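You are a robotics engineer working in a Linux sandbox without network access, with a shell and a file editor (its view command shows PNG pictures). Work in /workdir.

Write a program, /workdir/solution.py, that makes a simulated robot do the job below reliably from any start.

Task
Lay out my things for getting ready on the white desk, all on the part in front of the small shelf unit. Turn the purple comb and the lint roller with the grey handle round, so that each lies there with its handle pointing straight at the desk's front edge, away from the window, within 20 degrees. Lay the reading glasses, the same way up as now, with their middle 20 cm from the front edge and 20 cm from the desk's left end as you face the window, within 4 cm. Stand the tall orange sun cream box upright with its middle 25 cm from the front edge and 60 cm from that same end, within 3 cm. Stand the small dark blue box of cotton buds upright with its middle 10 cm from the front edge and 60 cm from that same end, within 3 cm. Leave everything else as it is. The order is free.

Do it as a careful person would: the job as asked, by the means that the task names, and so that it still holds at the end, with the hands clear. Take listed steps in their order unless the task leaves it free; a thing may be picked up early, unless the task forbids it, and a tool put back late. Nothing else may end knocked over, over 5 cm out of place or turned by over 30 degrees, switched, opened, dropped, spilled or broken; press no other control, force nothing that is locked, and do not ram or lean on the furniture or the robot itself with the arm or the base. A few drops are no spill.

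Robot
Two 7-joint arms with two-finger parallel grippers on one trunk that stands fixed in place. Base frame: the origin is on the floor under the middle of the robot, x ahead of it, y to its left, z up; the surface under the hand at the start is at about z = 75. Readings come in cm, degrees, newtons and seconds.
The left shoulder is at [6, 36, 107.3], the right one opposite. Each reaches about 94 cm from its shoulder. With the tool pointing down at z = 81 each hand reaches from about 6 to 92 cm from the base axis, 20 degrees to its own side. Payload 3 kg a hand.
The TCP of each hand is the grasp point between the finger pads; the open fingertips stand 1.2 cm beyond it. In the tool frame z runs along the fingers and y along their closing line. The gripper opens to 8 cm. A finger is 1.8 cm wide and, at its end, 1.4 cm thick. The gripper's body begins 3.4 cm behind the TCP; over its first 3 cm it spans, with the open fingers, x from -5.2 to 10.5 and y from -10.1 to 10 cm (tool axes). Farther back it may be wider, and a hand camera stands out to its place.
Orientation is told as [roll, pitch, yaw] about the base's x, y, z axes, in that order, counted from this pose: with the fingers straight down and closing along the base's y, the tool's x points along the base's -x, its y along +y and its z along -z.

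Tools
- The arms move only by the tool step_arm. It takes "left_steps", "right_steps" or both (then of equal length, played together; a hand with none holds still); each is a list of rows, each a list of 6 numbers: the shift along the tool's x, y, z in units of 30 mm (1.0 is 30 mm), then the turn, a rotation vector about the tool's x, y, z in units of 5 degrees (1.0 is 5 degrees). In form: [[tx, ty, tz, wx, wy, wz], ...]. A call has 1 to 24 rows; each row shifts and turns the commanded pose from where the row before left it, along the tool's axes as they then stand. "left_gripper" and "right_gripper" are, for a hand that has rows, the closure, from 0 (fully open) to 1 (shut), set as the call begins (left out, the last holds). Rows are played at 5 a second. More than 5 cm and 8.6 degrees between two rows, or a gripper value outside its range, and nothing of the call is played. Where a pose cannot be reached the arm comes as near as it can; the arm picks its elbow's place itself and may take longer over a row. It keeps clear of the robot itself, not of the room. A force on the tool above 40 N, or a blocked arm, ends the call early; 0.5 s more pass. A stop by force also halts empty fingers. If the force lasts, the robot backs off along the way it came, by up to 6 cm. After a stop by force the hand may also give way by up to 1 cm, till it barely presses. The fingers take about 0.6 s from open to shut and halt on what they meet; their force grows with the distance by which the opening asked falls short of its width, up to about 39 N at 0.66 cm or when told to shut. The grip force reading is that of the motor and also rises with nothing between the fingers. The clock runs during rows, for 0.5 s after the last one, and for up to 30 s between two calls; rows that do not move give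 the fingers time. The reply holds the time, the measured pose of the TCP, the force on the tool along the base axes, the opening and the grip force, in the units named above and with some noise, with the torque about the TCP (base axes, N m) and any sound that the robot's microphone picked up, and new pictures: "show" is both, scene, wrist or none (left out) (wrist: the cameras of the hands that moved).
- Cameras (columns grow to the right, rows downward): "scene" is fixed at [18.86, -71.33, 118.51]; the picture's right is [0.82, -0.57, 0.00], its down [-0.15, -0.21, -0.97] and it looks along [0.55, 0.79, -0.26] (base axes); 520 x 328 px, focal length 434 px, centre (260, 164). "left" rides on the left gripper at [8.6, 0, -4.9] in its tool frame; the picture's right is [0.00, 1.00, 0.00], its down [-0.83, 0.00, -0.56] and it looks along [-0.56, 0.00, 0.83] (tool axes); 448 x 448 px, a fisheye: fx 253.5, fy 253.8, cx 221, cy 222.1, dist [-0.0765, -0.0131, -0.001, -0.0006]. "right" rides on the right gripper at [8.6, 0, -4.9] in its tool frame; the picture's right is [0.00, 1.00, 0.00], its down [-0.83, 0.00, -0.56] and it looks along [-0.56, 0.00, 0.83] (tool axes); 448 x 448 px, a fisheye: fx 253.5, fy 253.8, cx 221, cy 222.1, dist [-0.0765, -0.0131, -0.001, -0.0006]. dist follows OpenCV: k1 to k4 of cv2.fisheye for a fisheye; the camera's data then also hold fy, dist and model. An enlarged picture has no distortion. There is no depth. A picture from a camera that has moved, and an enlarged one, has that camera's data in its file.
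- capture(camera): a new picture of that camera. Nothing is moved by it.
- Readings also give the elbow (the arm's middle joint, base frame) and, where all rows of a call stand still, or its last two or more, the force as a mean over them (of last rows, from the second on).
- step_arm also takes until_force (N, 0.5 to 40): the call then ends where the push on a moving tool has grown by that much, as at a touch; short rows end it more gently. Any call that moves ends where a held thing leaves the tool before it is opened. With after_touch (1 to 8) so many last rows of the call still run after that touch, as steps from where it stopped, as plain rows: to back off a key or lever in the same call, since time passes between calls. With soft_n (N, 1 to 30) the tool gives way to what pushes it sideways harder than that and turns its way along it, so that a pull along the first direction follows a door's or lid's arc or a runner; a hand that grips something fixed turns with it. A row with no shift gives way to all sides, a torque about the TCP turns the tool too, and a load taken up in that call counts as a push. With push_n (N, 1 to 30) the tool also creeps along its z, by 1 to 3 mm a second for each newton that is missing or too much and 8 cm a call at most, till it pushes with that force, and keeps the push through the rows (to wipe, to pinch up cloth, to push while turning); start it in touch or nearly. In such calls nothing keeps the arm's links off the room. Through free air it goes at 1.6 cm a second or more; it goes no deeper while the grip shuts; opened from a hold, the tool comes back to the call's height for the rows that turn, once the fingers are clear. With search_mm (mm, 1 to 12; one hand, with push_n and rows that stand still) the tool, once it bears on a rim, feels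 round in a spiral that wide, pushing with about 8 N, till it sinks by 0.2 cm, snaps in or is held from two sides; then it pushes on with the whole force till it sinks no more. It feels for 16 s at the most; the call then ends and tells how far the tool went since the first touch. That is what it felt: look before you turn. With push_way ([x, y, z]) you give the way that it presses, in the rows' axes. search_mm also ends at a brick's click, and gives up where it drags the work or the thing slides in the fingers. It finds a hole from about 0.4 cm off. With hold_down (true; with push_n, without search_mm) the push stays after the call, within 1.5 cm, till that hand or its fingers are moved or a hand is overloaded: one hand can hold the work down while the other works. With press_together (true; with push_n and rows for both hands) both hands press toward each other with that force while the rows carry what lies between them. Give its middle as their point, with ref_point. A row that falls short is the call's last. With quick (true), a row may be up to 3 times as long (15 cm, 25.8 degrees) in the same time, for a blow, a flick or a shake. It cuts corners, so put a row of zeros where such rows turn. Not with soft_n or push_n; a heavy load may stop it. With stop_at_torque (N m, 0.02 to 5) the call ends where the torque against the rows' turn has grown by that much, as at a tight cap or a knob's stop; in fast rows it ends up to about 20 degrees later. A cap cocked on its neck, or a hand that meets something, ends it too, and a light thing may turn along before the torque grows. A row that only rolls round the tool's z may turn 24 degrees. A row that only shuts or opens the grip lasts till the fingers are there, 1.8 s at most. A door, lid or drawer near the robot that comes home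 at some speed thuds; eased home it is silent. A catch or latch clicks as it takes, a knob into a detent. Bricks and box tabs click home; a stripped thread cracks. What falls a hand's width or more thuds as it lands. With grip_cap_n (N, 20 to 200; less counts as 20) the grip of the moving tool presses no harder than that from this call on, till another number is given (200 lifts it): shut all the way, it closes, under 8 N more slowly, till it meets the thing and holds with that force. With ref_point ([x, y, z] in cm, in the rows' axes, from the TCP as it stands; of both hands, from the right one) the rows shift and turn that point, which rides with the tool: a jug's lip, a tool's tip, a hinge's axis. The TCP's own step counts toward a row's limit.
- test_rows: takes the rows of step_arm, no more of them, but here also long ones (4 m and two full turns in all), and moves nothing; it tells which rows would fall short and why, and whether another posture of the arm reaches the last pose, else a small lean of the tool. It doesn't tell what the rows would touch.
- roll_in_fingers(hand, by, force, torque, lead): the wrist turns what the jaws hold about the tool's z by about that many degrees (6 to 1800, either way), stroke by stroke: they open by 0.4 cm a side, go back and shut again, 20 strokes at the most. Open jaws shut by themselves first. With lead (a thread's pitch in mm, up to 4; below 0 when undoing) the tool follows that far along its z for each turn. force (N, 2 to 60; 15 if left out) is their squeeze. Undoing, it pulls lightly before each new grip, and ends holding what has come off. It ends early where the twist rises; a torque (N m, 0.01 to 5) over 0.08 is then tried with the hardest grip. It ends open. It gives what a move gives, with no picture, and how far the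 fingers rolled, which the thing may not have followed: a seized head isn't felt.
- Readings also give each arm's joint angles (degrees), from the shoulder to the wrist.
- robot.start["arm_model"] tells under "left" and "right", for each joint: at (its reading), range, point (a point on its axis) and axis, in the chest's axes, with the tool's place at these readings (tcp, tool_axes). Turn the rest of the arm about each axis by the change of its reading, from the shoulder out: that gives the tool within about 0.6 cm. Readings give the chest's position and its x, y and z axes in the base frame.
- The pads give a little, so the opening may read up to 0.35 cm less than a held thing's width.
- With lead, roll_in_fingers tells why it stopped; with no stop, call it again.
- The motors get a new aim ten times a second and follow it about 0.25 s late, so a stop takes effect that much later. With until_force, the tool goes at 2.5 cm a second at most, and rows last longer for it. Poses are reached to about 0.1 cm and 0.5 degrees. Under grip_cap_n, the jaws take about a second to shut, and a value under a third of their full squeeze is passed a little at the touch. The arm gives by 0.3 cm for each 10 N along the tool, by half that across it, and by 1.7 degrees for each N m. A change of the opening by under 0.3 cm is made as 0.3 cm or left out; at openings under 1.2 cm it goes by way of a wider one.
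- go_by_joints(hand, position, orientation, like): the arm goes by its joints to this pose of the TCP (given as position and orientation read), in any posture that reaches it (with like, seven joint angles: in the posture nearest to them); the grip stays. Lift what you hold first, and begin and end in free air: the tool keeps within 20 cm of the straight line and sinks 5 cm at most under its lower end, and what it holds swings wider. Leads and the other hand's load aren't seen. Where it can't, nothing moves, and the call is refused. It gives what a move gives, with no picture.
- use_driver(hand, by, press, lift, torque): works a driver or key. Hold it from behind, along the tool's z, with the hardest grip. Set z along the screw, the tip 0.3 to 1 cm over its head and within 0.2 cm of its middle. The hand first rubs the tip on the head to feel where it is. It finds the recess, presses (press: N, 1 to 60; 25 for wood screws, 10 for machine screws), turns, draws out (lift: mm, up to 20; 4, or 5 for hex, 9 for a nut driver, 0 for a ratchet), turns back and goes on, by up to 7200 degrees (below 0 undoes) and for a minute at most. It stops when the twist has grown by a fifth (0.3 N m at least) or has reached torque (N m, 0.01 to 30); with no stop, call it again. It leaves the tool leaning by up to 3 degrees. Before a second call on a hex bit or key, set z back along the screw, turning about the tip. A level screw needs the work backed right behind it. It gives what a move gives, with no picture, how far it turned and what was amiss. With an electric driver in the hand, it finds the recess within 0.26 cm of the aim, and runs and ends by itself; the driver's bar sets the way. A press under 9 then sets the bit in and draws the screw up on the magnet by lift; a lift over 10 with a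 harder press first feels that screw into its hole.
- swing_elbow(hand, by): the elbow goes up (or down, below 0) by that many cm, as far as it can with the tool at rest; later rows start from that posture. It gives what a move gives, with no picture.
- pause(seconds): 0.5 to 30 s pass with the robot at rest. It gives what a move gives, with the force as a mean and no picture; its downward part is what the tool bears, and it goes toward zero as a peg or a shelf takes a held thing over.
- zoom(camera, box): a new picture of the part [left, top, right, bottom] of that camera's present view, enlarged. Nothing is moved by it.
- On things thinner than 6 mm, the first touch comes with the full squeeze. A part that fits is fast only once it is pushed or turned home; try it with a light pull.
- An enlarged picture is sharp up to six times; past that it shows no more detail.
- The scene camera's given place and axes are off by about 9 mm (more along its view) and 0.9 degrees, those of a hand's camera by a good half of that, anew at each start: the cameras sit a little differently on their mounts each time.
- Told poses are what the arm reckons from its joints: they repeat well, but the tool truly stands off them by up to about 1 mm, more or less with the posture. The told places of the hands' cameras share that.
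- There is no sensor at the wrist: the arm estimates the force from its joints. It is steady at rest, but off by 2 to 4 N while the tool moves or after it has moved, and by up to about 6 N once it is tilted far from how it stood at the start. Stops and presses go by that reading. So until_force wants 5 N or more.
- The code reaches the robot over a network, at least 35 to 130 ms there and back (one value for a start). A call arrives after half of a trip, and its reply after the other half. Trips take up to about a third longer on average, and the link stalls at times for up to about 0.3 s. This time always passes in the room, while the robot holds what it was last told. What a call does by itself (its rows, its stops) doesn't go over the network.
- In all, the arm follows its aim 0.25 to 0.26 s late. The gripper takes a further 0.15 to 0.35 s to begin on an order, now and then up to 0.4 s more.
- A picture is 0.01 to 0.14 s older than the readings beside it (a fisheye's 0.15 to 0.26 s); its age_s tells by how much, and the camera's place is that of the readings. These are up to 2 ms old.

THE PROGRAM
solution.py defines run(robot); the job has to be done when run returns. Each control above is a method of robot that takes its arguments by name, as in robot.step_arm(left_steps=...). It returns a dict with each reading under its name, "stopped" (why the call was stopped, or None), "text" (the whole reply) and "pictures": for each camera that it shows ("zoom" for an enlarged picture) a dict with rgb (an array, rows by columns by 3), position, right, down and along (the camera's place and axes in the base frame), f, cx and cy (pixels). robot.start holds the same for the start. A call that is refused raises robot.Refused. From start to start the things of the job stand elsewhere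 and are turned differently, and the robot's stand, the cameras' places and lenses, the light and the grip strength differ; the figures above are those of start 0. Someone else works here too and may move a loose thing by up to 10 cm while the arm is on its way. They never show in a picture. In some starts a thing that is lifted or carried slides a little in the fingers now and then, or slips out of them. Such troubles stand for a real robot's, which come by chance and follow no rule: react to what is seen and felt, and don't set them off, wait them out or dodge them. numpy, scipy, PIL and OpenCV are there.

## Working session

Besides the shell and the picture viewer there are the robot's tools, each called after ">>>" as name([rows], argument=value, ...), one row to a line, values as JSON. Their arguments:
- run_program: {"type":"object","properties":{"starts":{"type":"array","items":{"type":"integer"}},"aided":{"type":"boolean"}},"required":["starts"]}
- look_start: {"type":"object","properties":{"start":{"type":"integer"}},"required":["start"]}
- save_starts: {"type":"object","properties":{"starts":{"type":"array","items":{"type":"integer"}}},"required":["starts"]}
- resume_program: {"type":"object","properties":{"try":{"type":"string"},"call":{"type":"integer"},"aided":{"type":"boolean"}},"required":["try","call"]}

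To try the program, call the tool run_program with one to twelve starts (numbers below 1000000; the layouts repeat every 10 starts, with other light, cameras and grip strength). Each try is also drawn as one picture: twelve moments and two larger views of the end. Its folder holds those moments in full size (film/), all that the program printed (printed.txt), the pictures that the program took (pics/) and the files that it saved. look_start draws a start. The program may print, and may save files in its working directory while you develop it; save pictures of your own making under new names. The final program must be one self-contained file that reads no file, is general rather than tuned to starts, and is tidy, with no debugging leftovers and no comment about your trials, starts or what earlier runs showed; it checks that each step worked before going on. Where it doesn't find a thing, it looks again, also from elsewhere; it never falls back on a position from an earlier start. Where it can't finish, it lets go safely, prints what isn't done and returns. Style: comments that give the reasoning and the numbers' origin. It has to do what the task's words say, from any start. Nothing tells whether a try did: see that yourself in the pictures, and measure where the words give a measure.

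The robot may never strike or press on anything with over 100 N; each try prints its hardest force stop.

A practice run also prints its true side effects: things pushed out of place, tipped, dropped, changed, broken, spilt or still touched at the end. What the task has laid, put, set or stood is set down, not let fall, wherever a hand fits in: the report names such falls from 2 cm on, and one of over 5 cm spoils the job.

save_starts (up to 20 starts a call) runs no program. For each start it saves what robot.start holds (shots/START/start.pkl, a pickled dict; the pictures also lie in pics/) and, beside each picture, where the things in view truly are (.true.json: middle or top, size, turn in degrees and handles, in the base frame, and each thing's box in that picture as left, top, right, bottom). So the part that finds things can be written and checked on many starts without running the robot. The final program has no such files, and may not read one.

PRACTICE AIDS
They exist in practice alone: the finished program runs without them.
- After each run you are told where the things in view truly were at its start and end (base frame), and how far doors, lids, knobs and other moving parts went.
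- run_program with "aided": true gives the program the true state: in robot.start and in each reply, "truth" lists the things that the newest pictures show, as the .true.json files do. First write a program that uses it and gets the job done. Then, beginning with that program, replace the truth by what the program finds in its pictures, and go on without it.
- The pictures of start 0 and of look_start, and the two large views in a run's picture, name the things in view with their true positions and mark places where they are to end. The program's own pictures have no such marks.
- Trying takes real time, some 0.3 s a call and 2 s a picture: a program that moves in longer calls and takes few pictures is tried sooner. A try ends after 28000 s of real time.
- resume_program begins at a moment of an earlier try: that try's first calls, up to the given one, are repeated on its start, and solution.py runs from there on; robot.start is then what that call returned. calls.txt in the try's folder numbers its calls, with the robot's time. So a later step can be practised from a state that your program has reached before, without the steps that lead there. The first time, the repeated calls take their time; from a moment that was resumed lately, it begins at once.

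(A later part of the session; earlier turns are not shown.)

>>> run_program(starts=[83,84,85,86,87,88,89,90], aided=true)

```text
start 83: the program ran to its end; ended at 279 s after 192 calls; force stops 0; side effects: none; picture: runs/026_start83/film.png
truly, at the start (base frame, cm): purple comb middle [57.9, 9.0, 75.2], turned -85.0 degrees; window desk top top [63.5, 0.0, 75.0], turned -90.0 degrees; lint roller middle [57.3, -9.7, 77.6], turned 28.0 degrees; reading glasses middle [80.2, 10.3, 103.9], turned -60.0 degrees; orange sun cream box middle [86.3, -2.7, 97.5], turned -90.0 degrees; blue cotton bud box middle [83.2, -3.6, 94.3], turned -90.0 degrees; white compact middle [82.4, 7.7, 102.1], turned -83.0 degrees; green game counter middle [81.2, 27.2, 95.0], turned -128.0 degrees; purple game counter middle [81.7, 25.3, 94.3], turned -77.0 degrees; pink game counter middle [83.2, 24.0, 94.9], turned -82.0 degrees; clear plastic cup middle [83.3, 25.9, 95.0], turned -90.0 degrees; upper pink drawer middle [84.0, 9.0, 96.8], slid to 0.0 (shut 0.0, open 9.0); blue ballpoint pen middle [84.8, 31.6, 97.4], turned -90.0 degrees; orange pencil middle [85.2, 34.7, 99.5], turned -90.0 degrees; spotted pouch middle [90.6, 11.7, 103.8]; pink game counter middle [83.0, 24.2, 93.2], turned -82.0 degrees
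truly, at the end (base frame, cm): purple comb middle [63.1, 7.4, 75.2], turned -180.0 degrees; window desk top top [63.5, 0.0, 75.0], turned -90.0 degrees; lint roller middle [64.6, -32.9, 77.6], turned 1.0 degrees; reading glasses middle [66.9, 18.6, 76.4], turned -22.0 degrees; orange sun cream box middle [71.7, -21.4, 82.1], turned -89.0 degrees; blue cotton bud box middle [56.8, -21.7, 78.9], turned -95.0 degrees
truly, parts that move: upper pink drawer slides from 0 (shut) to 90 (open) mm: 0 at the start, 0 to 0 on the way, 0 at the end; brown hair clip jaw turns from 0 (shut) to 55 (open) degrees: -0 at the start, -0 to -0 on the way, -0 at the end; black hair clip jaw turns from 0 (shut) to 55 (open) degrees: -0 at the start, -0 to -0 on the way, -0 at the end; black hair clip jaw turns from 0 (shut) to 55 (open) degrees: -0 at the start, -0 to -0 on the way, -0 at the end; middle right organiser drawer slides from 0 (shut) to 85 (open) mm: 0 at the start, 0 to 0 on the way, 0 at the end; top right organiser drawer slides from 0 (shut) to 85 (open) mm: 0 at the start, 0 to 0 on the way, 0 at the end; bottom right organiser drawer slides from 0 (shut) to 85 (open) mm: 0 at the start, 0 to 0 on the way, 0 at the end; black hair clip jaw turns from 0 (shut) to 55 (open) degrees: -0 at the start, -0 to -0 on the way, -0 at the end
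OK 1 deg (18,72), 0 deg (16,32), 0.4 cm, 0.7 cm, 0.4 cm {'purple comb': 'the left arm was stopped: stopped (left '} done [1, 1, 1, 1, 1]

start 84: the program ran to its end; ended at 241 s after 168 calls; force stops 0; side effects: none; picture: runs/026_start84/film.png
truly, at the start (base frame, cm): purple comb middle [65.0, 13.0, 75.2], turned 0.0 degrees; window desk top top [68.5, 5.0, 75.0], turned -90.0 degrees; lint roller middle [60.6, 2.4, 77.6], turned -145.0 degrees; reading glasses middle [85.2, 15.3, 103.9], turned -60.0 degrees; orange sun cream box middle [91.3, 2.3, 97.5], turned -90.0 degrees; blue cotton bud box middle [88.2, 1.4, 94.3], turned -90.0 degrees; white compact middle [87.5, 12.7, 102.1], turned -83.0 degrees; nail polish cap middle [88.7, -5.3, 96.6], turned -90.0 degrees
truly, at the end (base frame, cm): purple comb middle [67.8, 12.8, 75.2], turned 180.0 degrees; window desk top top [68.5, 5.0, 75.0], turned -90.0 degrees; lint roller middle [69.6, -27.5, 77.6], turned 0.0 degrees; reading glasses middle [71.6, 24.1, 76.4], turned -42.0 degrees; orange sun cream box middle [77.4, -16.0, 82.1], turned -91.0 degrees; blue cotton bud box middle [61.9, -16.2, 78.9], turned -96.0 degrees
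truly, parts that move: brown hair clip jaw turns from 0 (shut) to 55 (open) degrees: -0 at the start, -0 to -0 on the way, -0 at the end; upper pink drawer slides from 0 (shut) to 90 (open) mm: 0 at the start, 0 to 0 on the way, 0 at the end; black hair clip jaw turns from 0 (shut) to 55 (open) degrees: -0 at the start, -0 to -0 on the way, -0 at the end; black hair clip jaw turns from 0 (shut) to 55 (open) degrees: -0 at the start, -0 to -0 on the way, -0 at the end; lower pink drawer slides from 0 (shut) to 90 (open) mm: 0 at the start, 0 to 0 on the way, 0 at the end; brown binder clip jaw turns from 0 (shut) to 35 (open) degrees: -0 at the start, -0 to -0 on the way, -0 at the end; middle right organiser drawer slides from 0 (shut) to 85 (open) mm: 0 at the start, 0 to 0 on the way, 0 at the end; black hair clip jaw turns from 0 (shut) to 55 (open) degrees: -0 at the start, -0 to -0 on the way, -0 at the end
OK 0 deg (18,72), 0 deg (16,31), 0.2 cm, 0.2 cm, 0.6 cm {} done [1, 1, 1, 1, 1]

start 85: the program ran to its end; ended at 243 s after 163 calls; force stops 0; side effects: none; picture: runs/026_start85/film.png
truly, at the start (base frame, cm): purple comb middle [66.0, 2.1, 75.2], turned 25.0 degrees; window desk top top [68.5, -5.0, 75.0], turned -90.0 degrees; lint roller middle [69.7, -15.7, 77.6], turned 122.0 degrees; reading glasses middle [85.2, 5.3, 103.9], turned -60.0 degrees; orange sun cream box middle [91.3, -7.7, 97.5], turned -90.0 degrees; blue cotton bud box middle [88.2, -8.6, 94.3], turned -90.0 degrees; orange pencil middle [90.2, 29.7, 99.5], turned -90.0 degrees; blue ballpoint pen middle [89.8, 26.6, 97.4], turned -90.0 degrees; purple game counter middle [86.7, 20.3, 94.3], turned -77.0 degrees; white compact middle [87.4,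 2.7, 102.1], turned -83.0 degrees; black ballpoint pen middle [89.7, 28.0, 96.8], turned -90.0 degrees; clear plastic cup middle [88.3, 20.9, 95.0], turned -90.0 degrees; black ballpoint pen middle [91.4, 25.3, 97.9], turned -90.0 degrees; pink game counter middle [88.2, 19.0, 94.9], turned -82.0 degrees; pink game counter middle [89.8, 19.7, 95.2], turned -88.0 degrees; yellow highlighter middle [92.1, 29.3, 97.9], turned -90.0 degrees
truly, at the end (base frame, cm): purple comb middle [67.8, 2.5, 75.2], turned -180.0 degrees; window desk top top [68.5, -5.0, 75.0], turned -90.0 degrees; lint roller middle [69.2, -38.1, 77.6], turned 0.0 degrees; reading glasses middle [71.6, 13.6, 76.4], turned -43.0 degrees; orange sun cream box middle [76.5, -26.3, 82.1], turned -89.0 degrees; blue cotton bud box middle [62.0, -26.6, 78.9], turned -94.0 degrees
truly, parts that move: brown hair clip jaw turns from 0 (shut) to 55 (open) degrees: -0 at the start, -0 to -0 on the way, -0 at the end; black hair clip jaw turns from 0 (shut) to 55 (open) degrees: -0 at the start, -0 to -0 on the way, -0 at the end; upper pink drawer slides from 0 (shut) to 90 (open) mm: 0 at the start, 0 to 0 on the way, 0 at the end; black hair clip jaw turns from 0 (shut) to 55 (open) degrees: -0 at the start, -0 to -0 on the way, -0 at the end; brown binder clip jaw turns from 0 (shut) to 35 (open) degrees: -0 at the start, -0 to -0 on the way, -0 at the end; black hair clip jaw turns from 0 (shut) to 55 (open) degrees: -0 at the start, -0 to -0 on the way, -0 at the end; middle right organiser drawer slides from 0 (shut) to 85 (open) mm: 0 at the start, 0 to 0 on the way, 0 at the end; top right organiser drawer slides from 0 (shut) to 85 (open) mm: 0 at the start, 0 to 0 on the way, 0 at the end
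OK 0 deg (17,72), 0 deg (16,32), 0.4 cm, 0.6 cm, 0.4 cm {} done [1, 1, 1, 1, 1]

start 86: the program ran to its end; ended at 337 s after 220 calls; force stops 0; side effects: none; picture: runs/026_start86/film.png
truly, at the start (base frame, cm): purple comb middle [62.0, 4.8, 75.2], turned 32.0 degrees; window desk top top [68.5, -5.0, 75.0], turned -90.0 degrees; lint roller middle [62.8, -9.8, 77.6], turned -147.0 degrees; reading glasses middle [85.2, 5.3, 103.9], turned -60.0 degrees; orange sun cream box middle [91.3, -7.7, 97.5], turned -90.0 degrees; blue cotton bud box middle [88.2, -8.6, 94.3], turned -90.0 degrees; white compact middle [87.4, 2.7, 102.1], turned -83.0 degrees
truly, at the end (base frame, cm): purple comb middle [67.8, 3.1, 75.2], turned -179.0 degrees; window desk top top [68.5, -5.0, 75.0], turned -90.0 degrees; lint roller middle [69.5, -37.4, 77.6], turned 0.0 degrees; reading glasses middle [72.0, 13.8, 76.4], turned -43.0 degrees; orange sun cream box middle [76.6, -25.9, 82.1], turned -89.0 degrees; blue cotton bud box middle [61.6, -25.9, 78.9], turned -115.0 degrees
truly, parts that move: brown hair clip jaw turns from 0 (shut) to 55 (open) degrees: -0 at the start, -0 to -0 on the way, -0 at the end; upper pink drawer slides from 0 (shut) to 90 (open) mm: 0 at the start, 0 to 0 on the way, 0 at the end; black hair clip jaw turns from 0 (shut) to 55 (open) degrees: -0 at the start, -0 to -0 on the way, -0 at the end; black hair clip jaw turns from 0 (shut) to 55 (open) degrees: -0 at the start, -0 to -0 on the way, -0 at the end; lower pink drawer slides from 0 (shut) to 90 (open) mm: 0 at the start, 0 to 0 on the way, 0 at the end; top left organiser drawer slides from 0 (shut) to 85 (open) mm: 0 at the start, 0 to 0 on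 the way, 0 at the end; middle left organiser drawer slides from 0 (shut) to 85 (open) mm: 0 at the start, 0 to 0 on the way, 0 at the end; bottom left organiser drawer slides from 0 (shut) to 85 (open) mm: 0 at the start, 0 to 0 on the way, 0 at the end
OK 0 deg (18,71), 1 deg (16,31), 0.3 cm, 0.2 cm, 0.2 cm {'lint roller': 'the fingers have missed it', 'blue box of cotton buds': 'the left hand fell short by 2.6 cm (stop'} done [1, 1, 1, 1, 1]

start 87: the program ran to its end; ended at 248 s after 167 calls; force stops 0; side effects: none; picture: runs/026_start87/film.png
truly, at the start (base frame, cm): purple comb middle [60.0, 8.0, 75.2], turned 0.0 degrees; window desk top top [63.5, 0.0, 75.0], turned -90.0 degrees; lint roller middle [63.3, -3.7, 77.6], turned -48.0 degrees; reading glasses middle [80.2, 10.3, 103.9], turned -60.0 degrees; orange sun cream box middle [86.3, -2.7, 97.5], turned -90.0 degrees; blue cotton bud box middle [83.2, -3.6, 94.3], turned -90.0 degrees; white compact middle [82.4, 7.7, 102.1], turned -83.0 degrees; nail polish cap middle [83.7, -10.3, 96.6], turned -90.0 degrees; green game counter middle [81.2, 27.2, 95.0], turned -128.0 degrees; white deodorant cap middle [90.9, -13.6, 101.4], turned -90.0 degrees; purple notebook middle [88.1, -28.5, 94.1], turned -88.0 degrees; purple game counter middle [81.7, 25.3, 94.3], turned -77.0 degrees; cream notebook middle [87.7, -28.1, 93.1], turned -91.0 degrees; pink game counter middle [83.2, 24.0, 94.9], turned -82.0 degrees; clear plastic cup middle [83.3, 25.9, 95.0], turned -90.0 degrees; black notebook middle [87.3, -27.7, 91.9], turned -89.0 degrees
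truly, at the end (base frame, cm): purple comb middle [62.8, 8.1, 75.2], turned -180.0 degrees; window desk top top [63.5, 0.0, 75.0], turned -90.0 degrees; lint roller middle [64.5, -32.3, 77.6], turned 0.0 degrees; reading glasses middle [66.5, 19.3, 76.4], turned -24.0 degrees; orange sun cream box middle [71.8, -20.6, 82.1], turned -89.0 degrees; blue cotton bud box middle [56.8, -21.0, 78.9], turned -95.0 degrees
truly, parts that move: upper pink drawer slides from 0 (shut) to 90 (open) mm: 0 at the start, 0 to 0 on the way, 0 at the end; brown hair clip jaw turns from 0 (shut) to 55 (open) degrees: -0 at the start, -0 to -0 on the way, -0 at the end; black hair clip jaw turns from 0 (shut) to 55 (open) degrees: -0 at the start, -0 to -0 on the way, -0 at the end; black hair clip jaw turns from 0 (shut) to 55 (open) degrees: -0 at the start, -0 to -0 on the way, -0 at the end; lower pink drawer slides from 0 (shut) to 90 (open) mm: 0 at the start, 0 to 0 on the way, 0 at the end; top left organiser drawer slides from 0 (shut) to 85 (open) mm: 0 at the start, 0 to 0 on the way, 0 at the end; middle left organiser drawer slides from 0 (shut) to 85 (open) mm: 0 at the start, 0 to 0 on the way, 0 at the end; bottom left organiser drawer slides from 0 (shut) to 85 (open) mm: 0 at the start, 0 to 0 on the way, 0 at the end
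OK 0 deg (18,71), 0 deg (16,31), 0.4 cm, 0.0 cm, 0.4 cm {'lint roller': 'it is not where it was'} done [1, 1, 1, 1, 1]

start 88: the program ran to its end; ended at 242 s after 173 calls; force stops 0; side effects: none; picture: runs/026_start88/film.png
truly, at the start (base frame, cm): purple comb middle [55.5, 10.1, 75.2], turned 154.0 degrees; window desk top top [63.5, 0.0, 75.0], turned -90.0 degrees; lint roller middle [62.0, -6.0, 77.6], turned -180.0 degrees; reading glasses middle [80.2, 10.3, 103.9], turned -60.0 degrees; orange sun cream box middle [86.3, -2.7, 97.5], turned -90.0 degrees; blue cotton bud box middle [83.2, -3.6, 94.3], turned -90.0 degrees; white compact middle [82.4, 7.7, 102.1], turned -83.0 degrees; nail polish cap middle [83.7, -10.3, 96.6], turned -90.0 degrees; green game counter middle [81.2, 27.2, 95.0], turned -128.0 degrees; white deodorant cap middle [90.9, -13.6, 101.4], turned -90.0 degrees; purple game counter middle [81.7, 25.3, 94.3], turned -77.0 degrees; purple notebook middle [88.1, -28.5, 94.1], turned -88.0 degrees; teal powder cap middle [91.1, -8.4, 103.3], turned -90.0 degrees; pink game counter middle [83.2, 24.0, 94.9], turned -82.0 degrees; cream notebook middle [87.7, -28.1, 93.1], turned -91.0 degrees; clear plastic cup middle [83.3, 25.9, 95.0], turned -90.0 degrees
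truly, at the end (base frame, cm): purple comb middle [63.0, 7.8, 75.2], turned -180.0 degrees; window desk top top [63.5, 0.0, 75.0], turned -90.0 degrees; lint roller middle [64.5, -32.7, 77.6], turned 0.0 degrees; reading glasses middle [66.8, 19.1, 76.4], turned -24.0 degrees; orange sun cream box middle [72.0, -21.1, 82.1], turned -90.0 degrees; blue cotton bud box middle [57.0, -21.3, 78.9], turned -93.0 degrees
truly, parts that move: black hair clip jaw turns from 0 (shut) to 55 (open) degrees: -0 at the start, -0 to -0 on the way, -0 at the end; brown hair clip jaw turns from 0 (shut) to 55 (open) degrees: -0 at the start, -0 to -0 on the way, -0 at the end; upper pink drawer slides from 0 (shut) to 90 (open) mm: 0 at the start, 0 to 0 on the way, 0 at the end; black hair clip jaw turns from 0 (shut) to 55 (open) degrees: -0 at the start, -0 to -0 on the way, -0 at the end; black hair clip jaw turns from 0 (shut) to 55 (open) degrees: -0 at the start, -0 to -0 on the way, -0 at the end; top left organiser drawer slides from 0 (shut) to 85 (open) mm: 0 at the start, 0 to 0 on the way, 0 at the end; top centre organiser drawer slides from 0 (shut) to 85 (open) mm: 0 at the start, 0 to 0 on the way, 0 at the end; bottom left organiser drawer slides from 0 (shut) to 85 (open) mm: 0 at the start, 0 to 0 on the way, 0 at the end
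OK 0 deg (18,72), 0 deg (16,31), 0.1 cm, 0.4 cm, 0.2 cm {'lint roller': 'the fingers have missed it'} done [1, 1, 1, 1, 1]

start 89: the program ran to its end; ended at 320 s after 223 calls; force stops 0; side effects: none; picture: runs/026_start89/film.png
truly, at the start (base frame, cm): purple comb middle [62.2, 2.0, 75.2], turned 58.0 degrees; window desk top top [63.5, -5.0, 75.0], turned -90.0 degrees; lint roller middle [63.7, -12.4, 77.6], turned -176.0 degrees; reading glasses middle [80.2, 5.3, 103.9], turned -60.0 degrees; orange sun cream box middle [86.3, -7.7, 97.5], turned -90.0 degrees; blue cotton bud box middle [83.2, -8.6, 94.3], turned -90.0 degrees; nail polish cap middle [83.7, -15.3, 96.6], turned -90.0 degrees; white compact middle [82.4, 2.7, 102.1], turned -83.0 degrees; green game counter middle [81.2, 22.2, 95.0], turned -128.0 degrees; black hair clip jaw middle [81.2, -14.9, 91.7], turned to -0.0 degrees (shut 0.0, open 55.0); orange pencil middle [85.2, 29.7, 99.5], turned -90.0 degrees; white deodorant cap middle [90.9, -18.6, 101.4], turned -90.0 degrees; purple game counter middle [81.7, 20.3, 94.3], turned -77.0 degrees; blue ballpoint pen middle [84.8, 26.6, 97.4], turned -90.0 degrees; dark nail polish middle [83.7, -15.3, 93.2], turned -90.0 degrees; pink game counter middle [83.2, 19.0, 94.9], turned -82.0 degrees
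truly, at the end (base frame, cm): purple comb middle [63.0, 3.1, 75.2], turned -180.0 degrees; window desk top top [63.5, -5.0, 75.0], turned -90.0 degrees; lint roller middle [64.9, -37.3, 77.6], turned 1.0 degrees; reading glasses middle [66.7, 14.1, 76.4], turned -23.0 degrees; orange sun cream box middle [72.0, -26.0, 82.1], turned -90.0 degrees; blue cotton bud box middle [56.8, -26.1, 78.9], turned -94.0 degrees
truly, parts that move: black hair clip jaw turns from 0 (shut) to 55 (open) degrees: -0 at the start, -0 to -0 on the way, -0 at the end; black hair clip jaw turns from 0 (shut) to 55 (open) degrees: -0 at the start, -0 to -0 on the way, -0 at the end; black hair clip jaw turns from 0 (shut) to 55 (open) degrees: -0 at the start, -0 to -0 on the way, -0 at the end; brown hair clip jaw turns from 0 (shut) to 55 (open) degrees: -0 at the start, -0 to -0 on the way, -0 at the end; upper pink drawer slides from 0 (shut) to 90 (open) mm: 0 at the start, 0 to 0 on the way, 0 at the end; brown binder clip jaw turns from 0 (shut) to 35 (open) degrees: -0 at the start, -0 to -0 on the way, -0 at the end; top right organiser drawer slides from 0 (shut) to 85 (open) mm: 0 at the start, 0 to 0 on the way, 0 at the end; middle right organiser drawer slides from 0 (shut) to 85 (open) mm: 0 at the start, 0 to 0 on the way, 0 at the end
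OK 1 deg (18,71), 0 deg (16,31), 0.1 cm, 0.1 cm, 0.2 cm {'lint roller': 'the right arm was stopped: stopped (righ'} done [1, 1, 1, 1, 1]

start 90: the program ran to its end; ended at 241 s after 167 calls; force stops 0; side effects: none; picture: runs/026_start90/film.png
truly, at the start (base frame, cm): purple comb middle [63.9, 12.5, 75.2], turned -36.0 degrees; window desk top top [68.5, 5.0, 75.0], turned -90.0 degrees; lint roller middle [62.8, -6.5, 77.6], turned 115.0 degrees; reading glasses middle [85.2, 15.3, 103.9], turned -60.0 degrees; orange sun cream box middle [91.3, 2.3, 97.5], turned -90.0 degrees; blue cotton bud box middle [88.2, 1.4, 94.3], turned -90.0 degrees; green game counter middle [86.2, 32.2, 95.0], turned -128.0 degrees; purple notebook middle [93.1, -23.5, 94.1], turned -88.0 degrees; nail polish cap middle [88.7, -5.3, 96.6], turned -90.0 degrees; purple game counter middle [86.7, 30.3, 94.3], turned -77.0 degrees; cream notebook middle [92.7, -23.1, 93.1], turned -91.0 degrees; orange pencil middle [90.2, 39.7, 99.5], turned -90.0 degrees; white compact middle [87.5, 12.7, 102.1], turned -83.0 degrees; blue ballpoint pen middle [89.8, 36.6, 97.4], turned -90.0 degrees; black notebook middle [92.3, -22.7, 91.9], turned -89.0 degrees; white deodorant cap middle [95.9, -8.7, 101.4], turned -90.0 degrees
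truly, at the end (base frame, cm): purple comb middle [68.2, 12.5, 75.2], turned -180.0 degrees; window desk top top [68.5, 5.0, 75.0], turned -90.0 degrees; lint roller middle [69.5, -28.0, 77.6], turned 0.0 degrees; reading glasses middle [72.3, 23.4, 76.4], turned -43.0 degrees; orange sun cream box middle [76.9, -16.4, 82.1], turned -91.0 degrees; blue cotton bud box middle [62.0, -16.6, 78.9], turned -94.0 degrees
truly, parts that move: brown hair clip jaw turns from 0 (shut) to 55 (open) degrees: -0 at the start, -0 to -0 on the way, -0 at the end; upper pink drawer slides from 0 (shut) to 90 (open) mm: 0 at the start, 0 to 0 on the way, 0 at the end; black hair clip jaw turns from 0 (shut) to 55 (open) degrees: -0 at the start, -0 to -0 on the way, -0 at the end; black hair clip jaw turns from 0 (shut) to 55 (open) degrees: -0 at the start, -0 to -0 on the way, -0 at the end; black hair clip jaw turns from 0 (shut) to 55 (open) degrees: -0 at the start, -0 to -0 on the way, -0 at the end; brown binder clip jaw turns from 0 (shut) to 35 (open) degrees: -0 at the start, -0 to -0 on the way, -0 at the end; black binder clip jaw turns from 0 (shut) to 35 (open) degrees: -0 at the start, -0 to -0 on the way, -0 at the end; middle right organiser drawer slides from 0 (shut) to 85 (open) mm: 0 at the start, 0 to 0 on the way, 0 at the end
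OK 0 deg (18,72), 0 deg (16,32), 0.8 cm, 0.6 cm, 0.4 cm {} done [1, 1, 1, 1, 1]
```

```bash
cd /workdir; cp -r src /tmp/src_026; for s in 86 88 83 89; do echo == $s; grep -v "held\]" runs/026_start$s/dev.txt | grep -B7 -A5 "missed it\|fell short\|was stopped" | cut -c1-170; done
```

```text
== 86
   6 #4   plan lint roller right cost 0.9 goal [17.3 71.5 77.6] up 1.0  tilt 0 w 2.3 0.2s
  21 #12    [truth] lint roller [19.1 48.9 77.6] yaw -148.0 tilt 54 moved 9.4
  31 #18 lint roller: the fingers have missed it
  31 #18   plan lint roller right cost 3.2 goal [17.3 71.5 77.6] up 1.0  tilt 0 w 2.3 0.2s
  52 #29    [truth] lint roller [18.9 48.7 77.6] yaw -148.0 tilt 53 moved 0.3
  72 #42   plan purple comb right cost 0.6 goal [16.  31.  75.2] up 1.0  tilt 0 w 1.2 0.2s
 118 #72   plan reading glas left cost 9.0 goal [20.  20.  76.4] up 1.0  tilt 26 w 2.0 0.2s
 155 #96   find blue box of  0.89 [35.9 42.6 94.3] up 1.0 err [-0.6  0.2  0. ] -0
 157 #98   find blue box of  0.92 [35.9 42.6 94.3] up 1.0 err [-0.6  0.2  0. ] -1
 157 #98   plan blue box of  left cost 1.9 goal [10.  60.  78.9] up 1.0  tilt 86 w 7.2 0.1s
 175 #113    [truth] blue cotton bud box [36.5 43.1 94.3] yaw -90.0 tilt 0 moved 0.2
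 177 #114    [stop] step_arm stopped in row 7 (left hand): the held thing left the tool
 177 #114    [truth] black hair clip 9 [32.9 44.  92.1] yaw -89.0 tilt 0 moved 0.2
 177 #114 blue box of cotton buds: the left hand fell short by 2.6 cm (stopped in row 7 (left hand): the held thing left the tool; the commanded pose is now the measured 
 181 #116    [truth] brown hair clip 8 [32.8 39.2 92.1] yaw -90.0 tilt 0 moved 0.3
 197 #126   find lint roller 0.80 [17.3 71.2 77.5] up 1.0 err [-0.3  0.4 -0.1] 1
 210 #136   find blue box of  0.90 [35.9 42.3 94.3] up 1.0 err [-0.5  0.2 -0. ] -4
 214 #138   find blue box of  0.94 [35.9 42.3 94.3] up 1.0 err [-0.5  0.3 -0. ] -4
 214 #138   plan blue box of  right cost 3.7 goal [10.  60.  78.9] up 1.0  tilt 86 w 7.2 0.2s
== 88
   6 #4   plan lint roller right cost 1.7 goal [17.3 71.5 77.6] up 1.0  tilt 0 w 2.3 0.2s
  21 #12    [truth] lint roller [20.8 38.9 77.6] yaw 177.0 tilt 72 moved 8.2
  23 #13    [truth] lint roller [20.7 37.9 77.6] yaw 180.0 tilt 90 moved 1.0
  31 #18 lint roller: the fingers have missed it
  31 #18   plan lint roller right cost 6.4 goal [17.3 71.5 77.6] up 1.0  tilt 0 w 2.3 0.2s
  63 #40   plan purple comb right cost 1.1 goal [16.  31.  75.2] up 1.0  tilt 0 w 1.2 0.1s
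 108 #70   plan reading glas left cost 6.6 goal [20.  20.  76.4] up 1.0  tilt 12 w 2.0 0.3s
 144 #95   plan blue box of  left cost 1.8 goal [10.  60.  78.9] up 1.0  tilt 86 w 7.2 0.1s
 188 #130   plan orange sun c right cost 1.9 goal [25.  60.  82.1] up 1.0  tilt 50 w 4.2 0.1s
== 83
   7 #4   plan lint roller right cost 2.6 goal [17.3 71.5 77.6] up 1.0  tilt 0 w 2.3 0.1s
  43 #26   plan purple comb left cost 1.1 goal [16.  31.  75.2] up 1.0  tilt 0 w 1.2 0.1s
  71 #42    [stop] go_by_joints stopped (left hand): the held thing left the tool
  71 #42 purple comb: the left arm was stopped: stopped (left hand): the held thing left the tool; the commanded pose is now the measured one
  87 #54   find purple comb 0.90 [11.1 30.  75.2] up 1.0 err [-0.4 -0.5  0. ] -0
  88 #56   find purple comb 1.00 [11.1 30.  75.2] up 1.0 err [-0.4 -0.5 -0. ] -0
  88 #56   plan purple comb right cost 1.3 goal [16.  31.  75.2] up 1.0  tilt 0 w 1.2 0.3s
 135 #86   plan reading glas left cost 7.1 goal [20.  20.  76.4] up 1.0  tilt 12 w 2.0 0.4s
 171 #108   find reading glas 0.46 [20.  20.  76.5] up 1.0 err [-0.3 -0.   0.1] -0
== 89
  20 #10    [truth] lint roller [18.6 52.9 77.6] yaw 173.0 tilt 72 moved 3.6
  20 #11   find lint roller None expected
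  20 #11   find lint roller None expected
  23 #12 lint roller: it is not where it was
  28 #17   plan lint roller right cost 3.6 goal [17.3 71.5 77.6] up 1.0  tilt 0 w 2.3 0.2s
  35 #23   find lint roller 0.56 [18.9 52.8 77.6] up 1.0 err [ 0.3  0.1 -0. ] 1
  48 #29    [stop] go_by_joints stopped (right hand): the held thing left the tool
  48 #29 lint roller: the right arm was stopped: stopped (right hand): the held thing left the tool; the commanded pose is now the measured one
  74 #51   find lint roller 0.43 [14.9 61.5 77.6] up 1.0 err [-0.3  1.3 -0. ] 1
  76 #53   find lint roller None expected
  91 #63   plan lint roller right cost 2.0 goal [17.3 71.5 77.6] up 1.0  tilt 0 w 2.3 0.2s
 103 #71   find lint roller 0.56 [15.4 62.4 77.5] up 1.0 err [ 0.3  0.4 -0.1] -0
 126 #86   plan purple comb right cost 0.5 goal [16.  31.  75.2] up 1.0  tilt 0 w 1.2 0.1s
```

```bash
cd /workdir; ls; wc -l src/*.py; cat build.sh; cat src/10_geometry.py src/20_arm.py
```

```text
__pycache__
build.sh
dev
pics
runs
shots
solution.py
src
start0
view
   127 src/10_geometry.py
   239 src/20_arm.py
   175 src/30_room.py
   107 src/40_view.py
   160 src/50_vision.py
   128 src/55_shapes.py
   531 src/60_things.py
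   248 src/70_plan.py
   145 src/75_eyes.py
   264 src/80_job.py
  2124 total
#!/bin/bash
# build.sh final | dev [verbosity] [extra file]
cd /workdir
cat src/[0-9]*.py > solution.py
if [ "$1" != final ]; then
  echo "VERBOSE = ${2:-1}" >> solution.py
  cat dev/hooks.py >> solution.py
  [ -n "$3" ] && cat "$3" >> solution.py
fi
python3 -m py_compile solution.py && wc -l solution.py
import copy
import itertools
import warnings
from contextlib import suppress
from dataclasses import dataclass

import cv2
import numpy as np
from scipy import ndimage
from scipy.spatial.transform import Rotation

# ----------------------------------------------------------------------------
# Geometry.  Lengths are cm, angles degrees (joints: radians); a pose is a 4 x 4
# matrix in the base frame.
# ----------------------------------------------------------------------------

X, Y, Z = np.eye(3)
TOOL_DOWN = np.diag([-1.0, 1.0, -1.0])  # the tool's axes at orientation [0, 0, 0]


class Setback(Exception):
    """A step did not work out; the caller looks again and tries anew."""


class NoWay(Setback):
    """A step cannot be made as things stand; nothing has been touched."""


def unit(vector):
    vector = np.asarray(vector, float)
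    return vector / (np.linalg.norm(vector, axis=-1, keepdims=True) + 1e-12)


def wrap(angle):
    return (angle + 180.0) % 360.0 - 180.0


def turn(axis, angle):
    return Rotation.from_rotvec(np.asarray(axis, float) * angle, degrees=True).as_matrix()


def pose(position=(0, 0, 0), axes=np.eye(3)):
    matrix = np.eye(4)
    matrix[:3, :3], matrix[:3, 3] = axes, position
    return matrix


def inverse(matrix):
    return pose(-matrix[:3, :3].T @ matrix[:3, 3], matrix[:3, :3].T)


def place(matrix, points):
    """Points of a frame, told in the frame that it stands in."""
    return np.asarray(points, float) @ matrix[:3, :3].T + matrix[:3, 3]


def shifted(matrix, shift):
    return pose(matrix[:3, 3] + shift, matrix[:3, :3])


def heading(vector):
    return np.degrees(np.arctan2(vector[1], vector[0]))


def apart(first, second):
    """The distance and the angle between two poses."""
    angle = Rotation.from_matrix(first[:3, :3].T @ second[:3, :3]).magnitude()
    return np.linalg.norm(first[:3, 3] - second[:3, 3]), np.degrees(angle)


def farness(first, second, length, angle):
    """How far two poses are apart, in multiples of a length or of an angle, whichever is more."""
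    return np.max(np.divide(apart(first, second), (length, angle)))


def part_way(first, second, part):
    """The pose at this part of the straight way from the first to the second."""
    axis = Rotation.from_matrix(first[:3, :3].T @ second[:3, :3]).as_rotvec(degrees=True)
    return pose(first[:3, 3] + part * (second[:3, 3] - first[:3, 3]), first[:3, :3] @ turn(axis, part))


def between(first, second, length, angle):
    """Poses on the straight way to `second`, at most `length` and `angle` apart."""
    count = max(1, int(np.ceil(farness(first, second, length, angle) - 1e-6)))
    return [part_way(first, second, part) for part in np.arange(1, count + 1) / count]


def tool_axes(azimuth, tilt, camera_on_top):
    """Fingers raised by `tilt` from straight down toward `azimuth`, closing level."""
    return turn(Z, azimuth) @ turn(Y, -tilt) @ TOOL_DOWN @ turn(Z, 180 * camera_on_top)


def grid(xs, ys, zs):
    return np.array(list(itertools.product(xs, ys, zs)), float)


def corners(size):
    return grid((-0.5, 0.5), (-0.5, 0.5), (-0.5, 0.5)) * size


def clearance(balls, blocks):
    """The smallest gap between balls (..., n, 4: middle and radius) and blocks (pose, size)."""
    gap = np.full(balls.shape[:-2], 99.0)
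    for where, size in blocks:
        outside = np.abs((balls[..., :3] - where[:3, 3]) @ where[:3, :3]) - np.asarray(size) / 2
        distance = np.linalg.norm(np.maximum(outside, 0), axis=-1) + np.minimum(outside.max(-1), 0)
        gap = np.minimum(gap, (distance - balls[..., 3]).min(-1))
    return gap


def ball_gaps(first, second):
    """The smallest gap between two sets of balls, for stacks (n, balls, 4) of them."""
    distance = np.linalg.norm(first[:, :, None, :3] - second[:, None, :, :3], axis=-1)
    return (distance - first[:, :, None, 3] - second[:, None, :, 3]).min((1, 2))


def balls_at(points, radius):
    points = np.atleast_2d(np.asarray(points, float))
    return np.column_stack([points, np.full(len(points), radius)])


def place_balls(matrix, balls):
    """Balls of a frame (or of a stack of frames), told in the base frame."""
    middles = balls[:, :3] @ np.swapaxes(matrix[..., :3, :3], -1, -2) + matrix[..., None, :3, 3]
    return np.concatenate([middles, np.broadcast_to(balls[:, 3:], middles.shape[:-1] + (1,))], -1)


# ----------------------------------------------------------------------------
# The arms: kinematics, a rough shape for keeping clear of things, and moves.
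# ----------------------------------------------------------------------------

FULL_OPENING = 8.0
FINGERTIP = 1.2      # the fingertips stand this far beyond the TCP
FINGER_WIDTH = 1.8
CAMERA_MOUNT = pose((8.6, 0, -4.9), np.column_stack([Y, unit((-0.827, 0, -0.562)), unit((-0.562, 0, 0.827))]))
ELBOW_RANGE = np.radians((28, 160))  # from the arm at its longest to the hand close to the shoulder

# The hand in the tool frame.  The spans are the data sheet's; the thickness of
# the body (4.4 cm) and its add-ons were measured in pictures of the hand.
HAND = np.vstack([
    balls_at(grid((-2.2, 2.2), np.linspace(-10.1, 10.1, 11), (-3.4,)), 0.0),  # edges of the body's face
    balls_at(grid((0,), np.linspace(-8, 8, 5), (-5.7,)), 2.3),
    balls_at(grid((0,), np.linspace(-7.5, 7.5, 5), (-9.0,)), 3.0),
    balls_at(grid((-5.2,), (-1.7, 1.7), (-5.0, -9.0)), 0.0),                  # box opposite the camera
    balls_at((9.2, 0, -5.9), 1.8), balls_at((5.0, 0, -8.0), 1.2),             # camera and its stalk
    balls_at(grid((0,), (0,), (-13, -18, -23)), 4.8),                         # last link
    balls_at(grid((-5.0,), (-5.0, 5.0), (-13.0,)), 2.5),                      # its button housing
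])


def hand_balls(opening):
    """The hand with its fingers, which thicken from 1.4 cm at the tip toward the body."""
    side = opening / 2
    edges = (-FINGER_WIDTH / 2, FINGER_WIDTH / 2)
    tips = grid(edges, (-side - 1.4, -side, side, side + 1.4), (FINGERTIP,))
    roots = grid((0,), (-side - 1.4, side + 1.4), (-0.6, -2.4))
    return np.vstack([HAND, balls_at(tips, 0.0), balls_at(roots, 1.0)])


class Arm:
    """One arm.  `link` is the robot together with its latest readings."""

    def __init__(self, link, side):
        self.link, self.side = link, side
        start = link.robot.start
        model = start["arm_model"][side]
        chest = pose(start["chest position"], np.array(start["chest axes"]).T)
        self.zero = np.radians(model["at"])
        self.low, self.high = np.radians(model["range"]).T
        self.low[3], self.high[3] = ELBOW_RANGE
        self.pivots = place(chest, model["point"])
        self.axes = unit(np.array(model["axis"]) @ chest[:3, :3].T)
        self.cross = np.array([np.cross(np.eye(3), axis) for axis in self.axes])
        tool = chest @ pose(model["tcp"], np.array(model["tool_axes"]).T)
        self.tool_at_zero = pose(tool[:3, 3], Rotation.from_matrix(tool[:3, :3]).as_matrix())
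        self.shoulder = self.pivots[1]
        self.load = np.zeros((0, 4))   # balls round a held thing, in the tool frame
        self.held = None               # the tool in that thing's frame
        self.held_width = 0.0
        self.camera_shift = None       # from the camera's told place to its true one, once measured
        # Folded back on its own side, the hand above all that stands on the desk.
        home = pose(self.shoulder + (32, 8 * np.sign(self.shoulder[1]), 16), TOOL_DOWN)
        self.home = self.solve(home, np.radians([-10, -45, 0, 135, 0, 90, -10]), rounds=30)[0][0]

    # Readings

    def reading(self, name):
        return self.link.readings[f"{self.side}_{name}"]

    @property
    def tool(self):
        axes = Rotation.from_euler("xyz", self.reading("orientation"), degrees=True).as_matrix()
        return pose(self.reading("position"), axes @ TOOL_DOWN)

    @property
    def joints(self):
        return np.radians(self.reading("joint angles"))

    @property
    def opening(self):
        return self.reading("grip_width")

    def at_home(self):
        return apart(self.tool, self.forward(self.home)[0][0])[0] < 2

    def still_holds(self):
        return self.opening > 0.6 * self.held_width

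    # Kinematics, on stacks of postures

    def forward(self, joints):
        """Tool poses, and each joint's pivot and axis."""
        change = np.atleast_2d(joints) - self.zero
        count = len(change)
        spin, shift = np.tile(np.eye(3), (count, 1, 1)), np.zeros((count, 3))
        pivots, axes = np.empty((count, 7, 3)), np.empty((count, 7, 3))
        for i, cross in enumerate(self.cross):
            pivots[:, i], axes[:, i] = spin @ self.pivots[i] + shift, spin @ self.axes[i]
            angle = change[:, i, None, None]
            spin = spin @ (np.eye(3) + np.sin(angle) * cross + (1 - np.cos(angle)) * (cross @ cross))
            shift = pivots[:, i] - spin @ self.pivots[i]
        moved = np.tile(np.eye(4), (count, 1, 1))
        moved[:, :3, :3], moved[:, :3, 3] = spin, shift
        return moved @ self.tool_at_zero, pivots, axes

    def solve(self, target, joints, rounds=8, relax=0):
        """Postures near `joints` that reach the target, and which of them do.

        In the first `relax` rounds the spare freedom moves joints off their limits.
        """
        joints = np.array(np.atleast_2d(joints), float)
        for step in range(rounds + 1):
            tools, pivots, axes = self.forward(joints)
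            twist = Rotation.from_matrix(target[:3, :3] @ np.swapaxes(tools[:, :3, :3], 1, 2)).as_rotvec()
            error = np.hstack([target[:3, 3] - tools[:, :3, 3], 30 * twist])  # a radian counts as 30 cm
            size = np.linalg.norm(error, axis=1)
            if step == rounds or (step >= relax and size.max() < 0.01):
                return joints, size < 0.05
            rates = np.concatenate([np.cross(axes, tools[:, None, :3, 3] - pivots), 30 * axes], 2)
            jacobian = np.swapaxes(rates, 1, 2)
            solver = rates @ np.linalg.inv(jacobian @ rates + (0.1 + size)[:, None, None] * np.eye(6))
            ease = np.zeros_like(joints)
            if step < relax:
                ease = 0.15 * (np.exp((self.low - joints) / 0.4) - np.exp((joints - self.high) / 0.4))
            change = ease + (solver @ (error[..., None] - jacobian @ ease[..., None]))[..., 0]
            change *= np.minimum(1, 0.35 / (np.abs(change).max(1, keepdims=True) + 1e-9))
            joints = np.clip(joints + change, self.low, self.high)

    def within_reach(self, target):
        # 20.7 cm from the TCP back to the wrist; 81 cm for upper arm, forearm and the wrist's offset.
        return bool(np.linalg.norm(place(target, (0, 0, -20.7)) - self.shoulder) < 81)

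    def postures(self, target, count=40):
        """Distinct postures that reach the target, with the upper arm leaning forward or upright."""
        if not self.within_reach(target):
            return np.zeros((0, 7))
        rng = np.random.default_rng(1)
        seeds = rng.uniform(np.radians([-50, -40, -90, 50, -140, 10, -190]),
                            np.radians([70, 70, 90, 140, 140, 130, 100]), (count, 7))
        joints, reached = self.solve(target, np.vstack([self.joints, seeds]), rounds=40, relax=22)
        kept = []
        for posture in joints[reached & (np.abs(joints[:, 0]) < np.radians(100))]:
            if all(np.abs(posture - other).max() > 0.25 for other in kept):
                kept.append(posture)
        return np.array(kept).reshape(-1, 7)

    def follow(self, joints, targets, relax=0):
        """Carry each posture along the targets: (postures, targets, 7), and which ones get through."""
        way, through = [], np.ones(len(joints), bool)
        for target in targets:
            moved, reached = self.solve(target, joints, rounds=relax + 7, relax=relax)
            through &= reached & (np.abs(moved - joints).max(1) < 0.6)
            joints = moved
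            way.append(joints)
        return np.stack(way, 1), through

    def spare(self, joints):
        """Degrees left to the nearest joint limit."""
        return np.degrees(np.minimum(joints - self.low, self.high - joints).min(-1))

    def shape(self, joints):
        """Balls round the upper arm, round the forearm and round the hand with its load."""
        tools, pivots, axes = self.forward(joints)
        shoulder, elbow, wrist = pivots[:, 1], pivots[:, 3], pivots[:, 4]

        def chain(points, radius):
            return np.concatenate([np.stack(points, 1), np.full((len(tools), len(points), 1), radius)], 2)

        upper = chain([shoulder + part * (elbow - shoulder) for part in (0.35, 0.7, 1.0)], 8.5)
        fore = chain([elbow + part * (wrist - elbow) for part in (0.3, 0.55, 0.8)]
                     + [wrist + 4 * axes[:, 5], wrist - 4 * axes[:, 5]], 6.5)
        return upper, fore, place_balls(tools, np.vstack([hand_balls(self.opening), self.load]))

    # Moves

    def play(self, rows, **options):
        reply = None
        for first in range(0, len(rows), 24):
            reply = self.link.call("step_arm", **{f"{self.side}_steps": rows[first:first + 24]}, **options)
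            if reply["stopped"]:
                break
        return reply["stopped"]

    def line(self, target, step=2.0, **options):
        """Go straight to a pose by `step` cm a row; gives the reason for a stop, or None."""
        way = [self.tool] + between(self.tool, target, step, 6.0)
        rows = []
        for before, after in zip(way, way[1:]):
            change = inverse(before) @ after
            twist = Rotation.from_matrix(change[:3, :3]).as_rotvec(degrees=True)
            rows.append([*(change[:3, 3] / 3).tolist(), *(twist / 5).tolist()])  # units of 3 cm and 5 degrees
        return self.play(rows, **options)

    def reach(self, target, step=2.0, **options):
        """Like line, for moves that have to arrive."""
        stopped = self.line(target, step, **options)
        distance, angle = apart(self.tool, target)
        if stopped or distance > 0.6 or angle > 2.5:
            raise Setback(f"the {self.side} hand fell short by {distance:.1f} cm ({stopped or 'no stop'})")

    def fingers(self, opening, force=200):
        closure = float(np.clip(1 - opening / FULL_OPENING, 0, 1))
        self.play([[0.0] * 6], **{f"{self.side}_gripper": closure}, grip_cap_n=force)

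    def let_go(self, opening):
        self.fingers(opening)
        self.load, self.held = np.zeros((0, 4)), None

    def hop(self, joints, splits=2):
        """Go to a posture by the joints; a hop that the robot refuses is made in halves."""
        target = self.forward(joints)[0][0]
        with warnings.catch_warnings():
            warnings.simplefilter("ignore")  # level fingers make the three angles ambiguous, not wrong
            angles = Rotation.from_matrix(target[:3, :3] @ TOOL_DOWN).as_euler("xyz", degrees=True)
        try:
            reply = self.link.call("go_by_joints", hand=self.side, position=target[:3, 3].tolist(),
                                   orientation=angles.tolist(), like=np.degrees(joints).tolist())
        except NoWay:
            if splits:
                self.hop((self.joints + joints) / 2, splits - 1)
                self.hop(joints, splits - 1)
            elif np.abs(joints - self.joints).max() < np.radians(25):  # so short that a straight line is the same
                self.reach(target, until_force=14)
            else:
                raise
            return
        if reply["stopped"]:
            raise Setback(f"the {self.side} arm was stopped: {reply['stopped']}")


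class Link:
    """The robot, with the readings of its latest reply."""

    def __init__(self, robot):
        self.robot, self.readings = robot, robot.start

    def call(self, name, **arguments):
        try:
            reply = getattr(self.robot, name)(**arguments)
        except self.robot.Refused as refusal:
            raise NoWay(f"{name} was refused: {refusal}") from refusal
        if "left_position" in reply:
            self.readings = reply
        return reply
```

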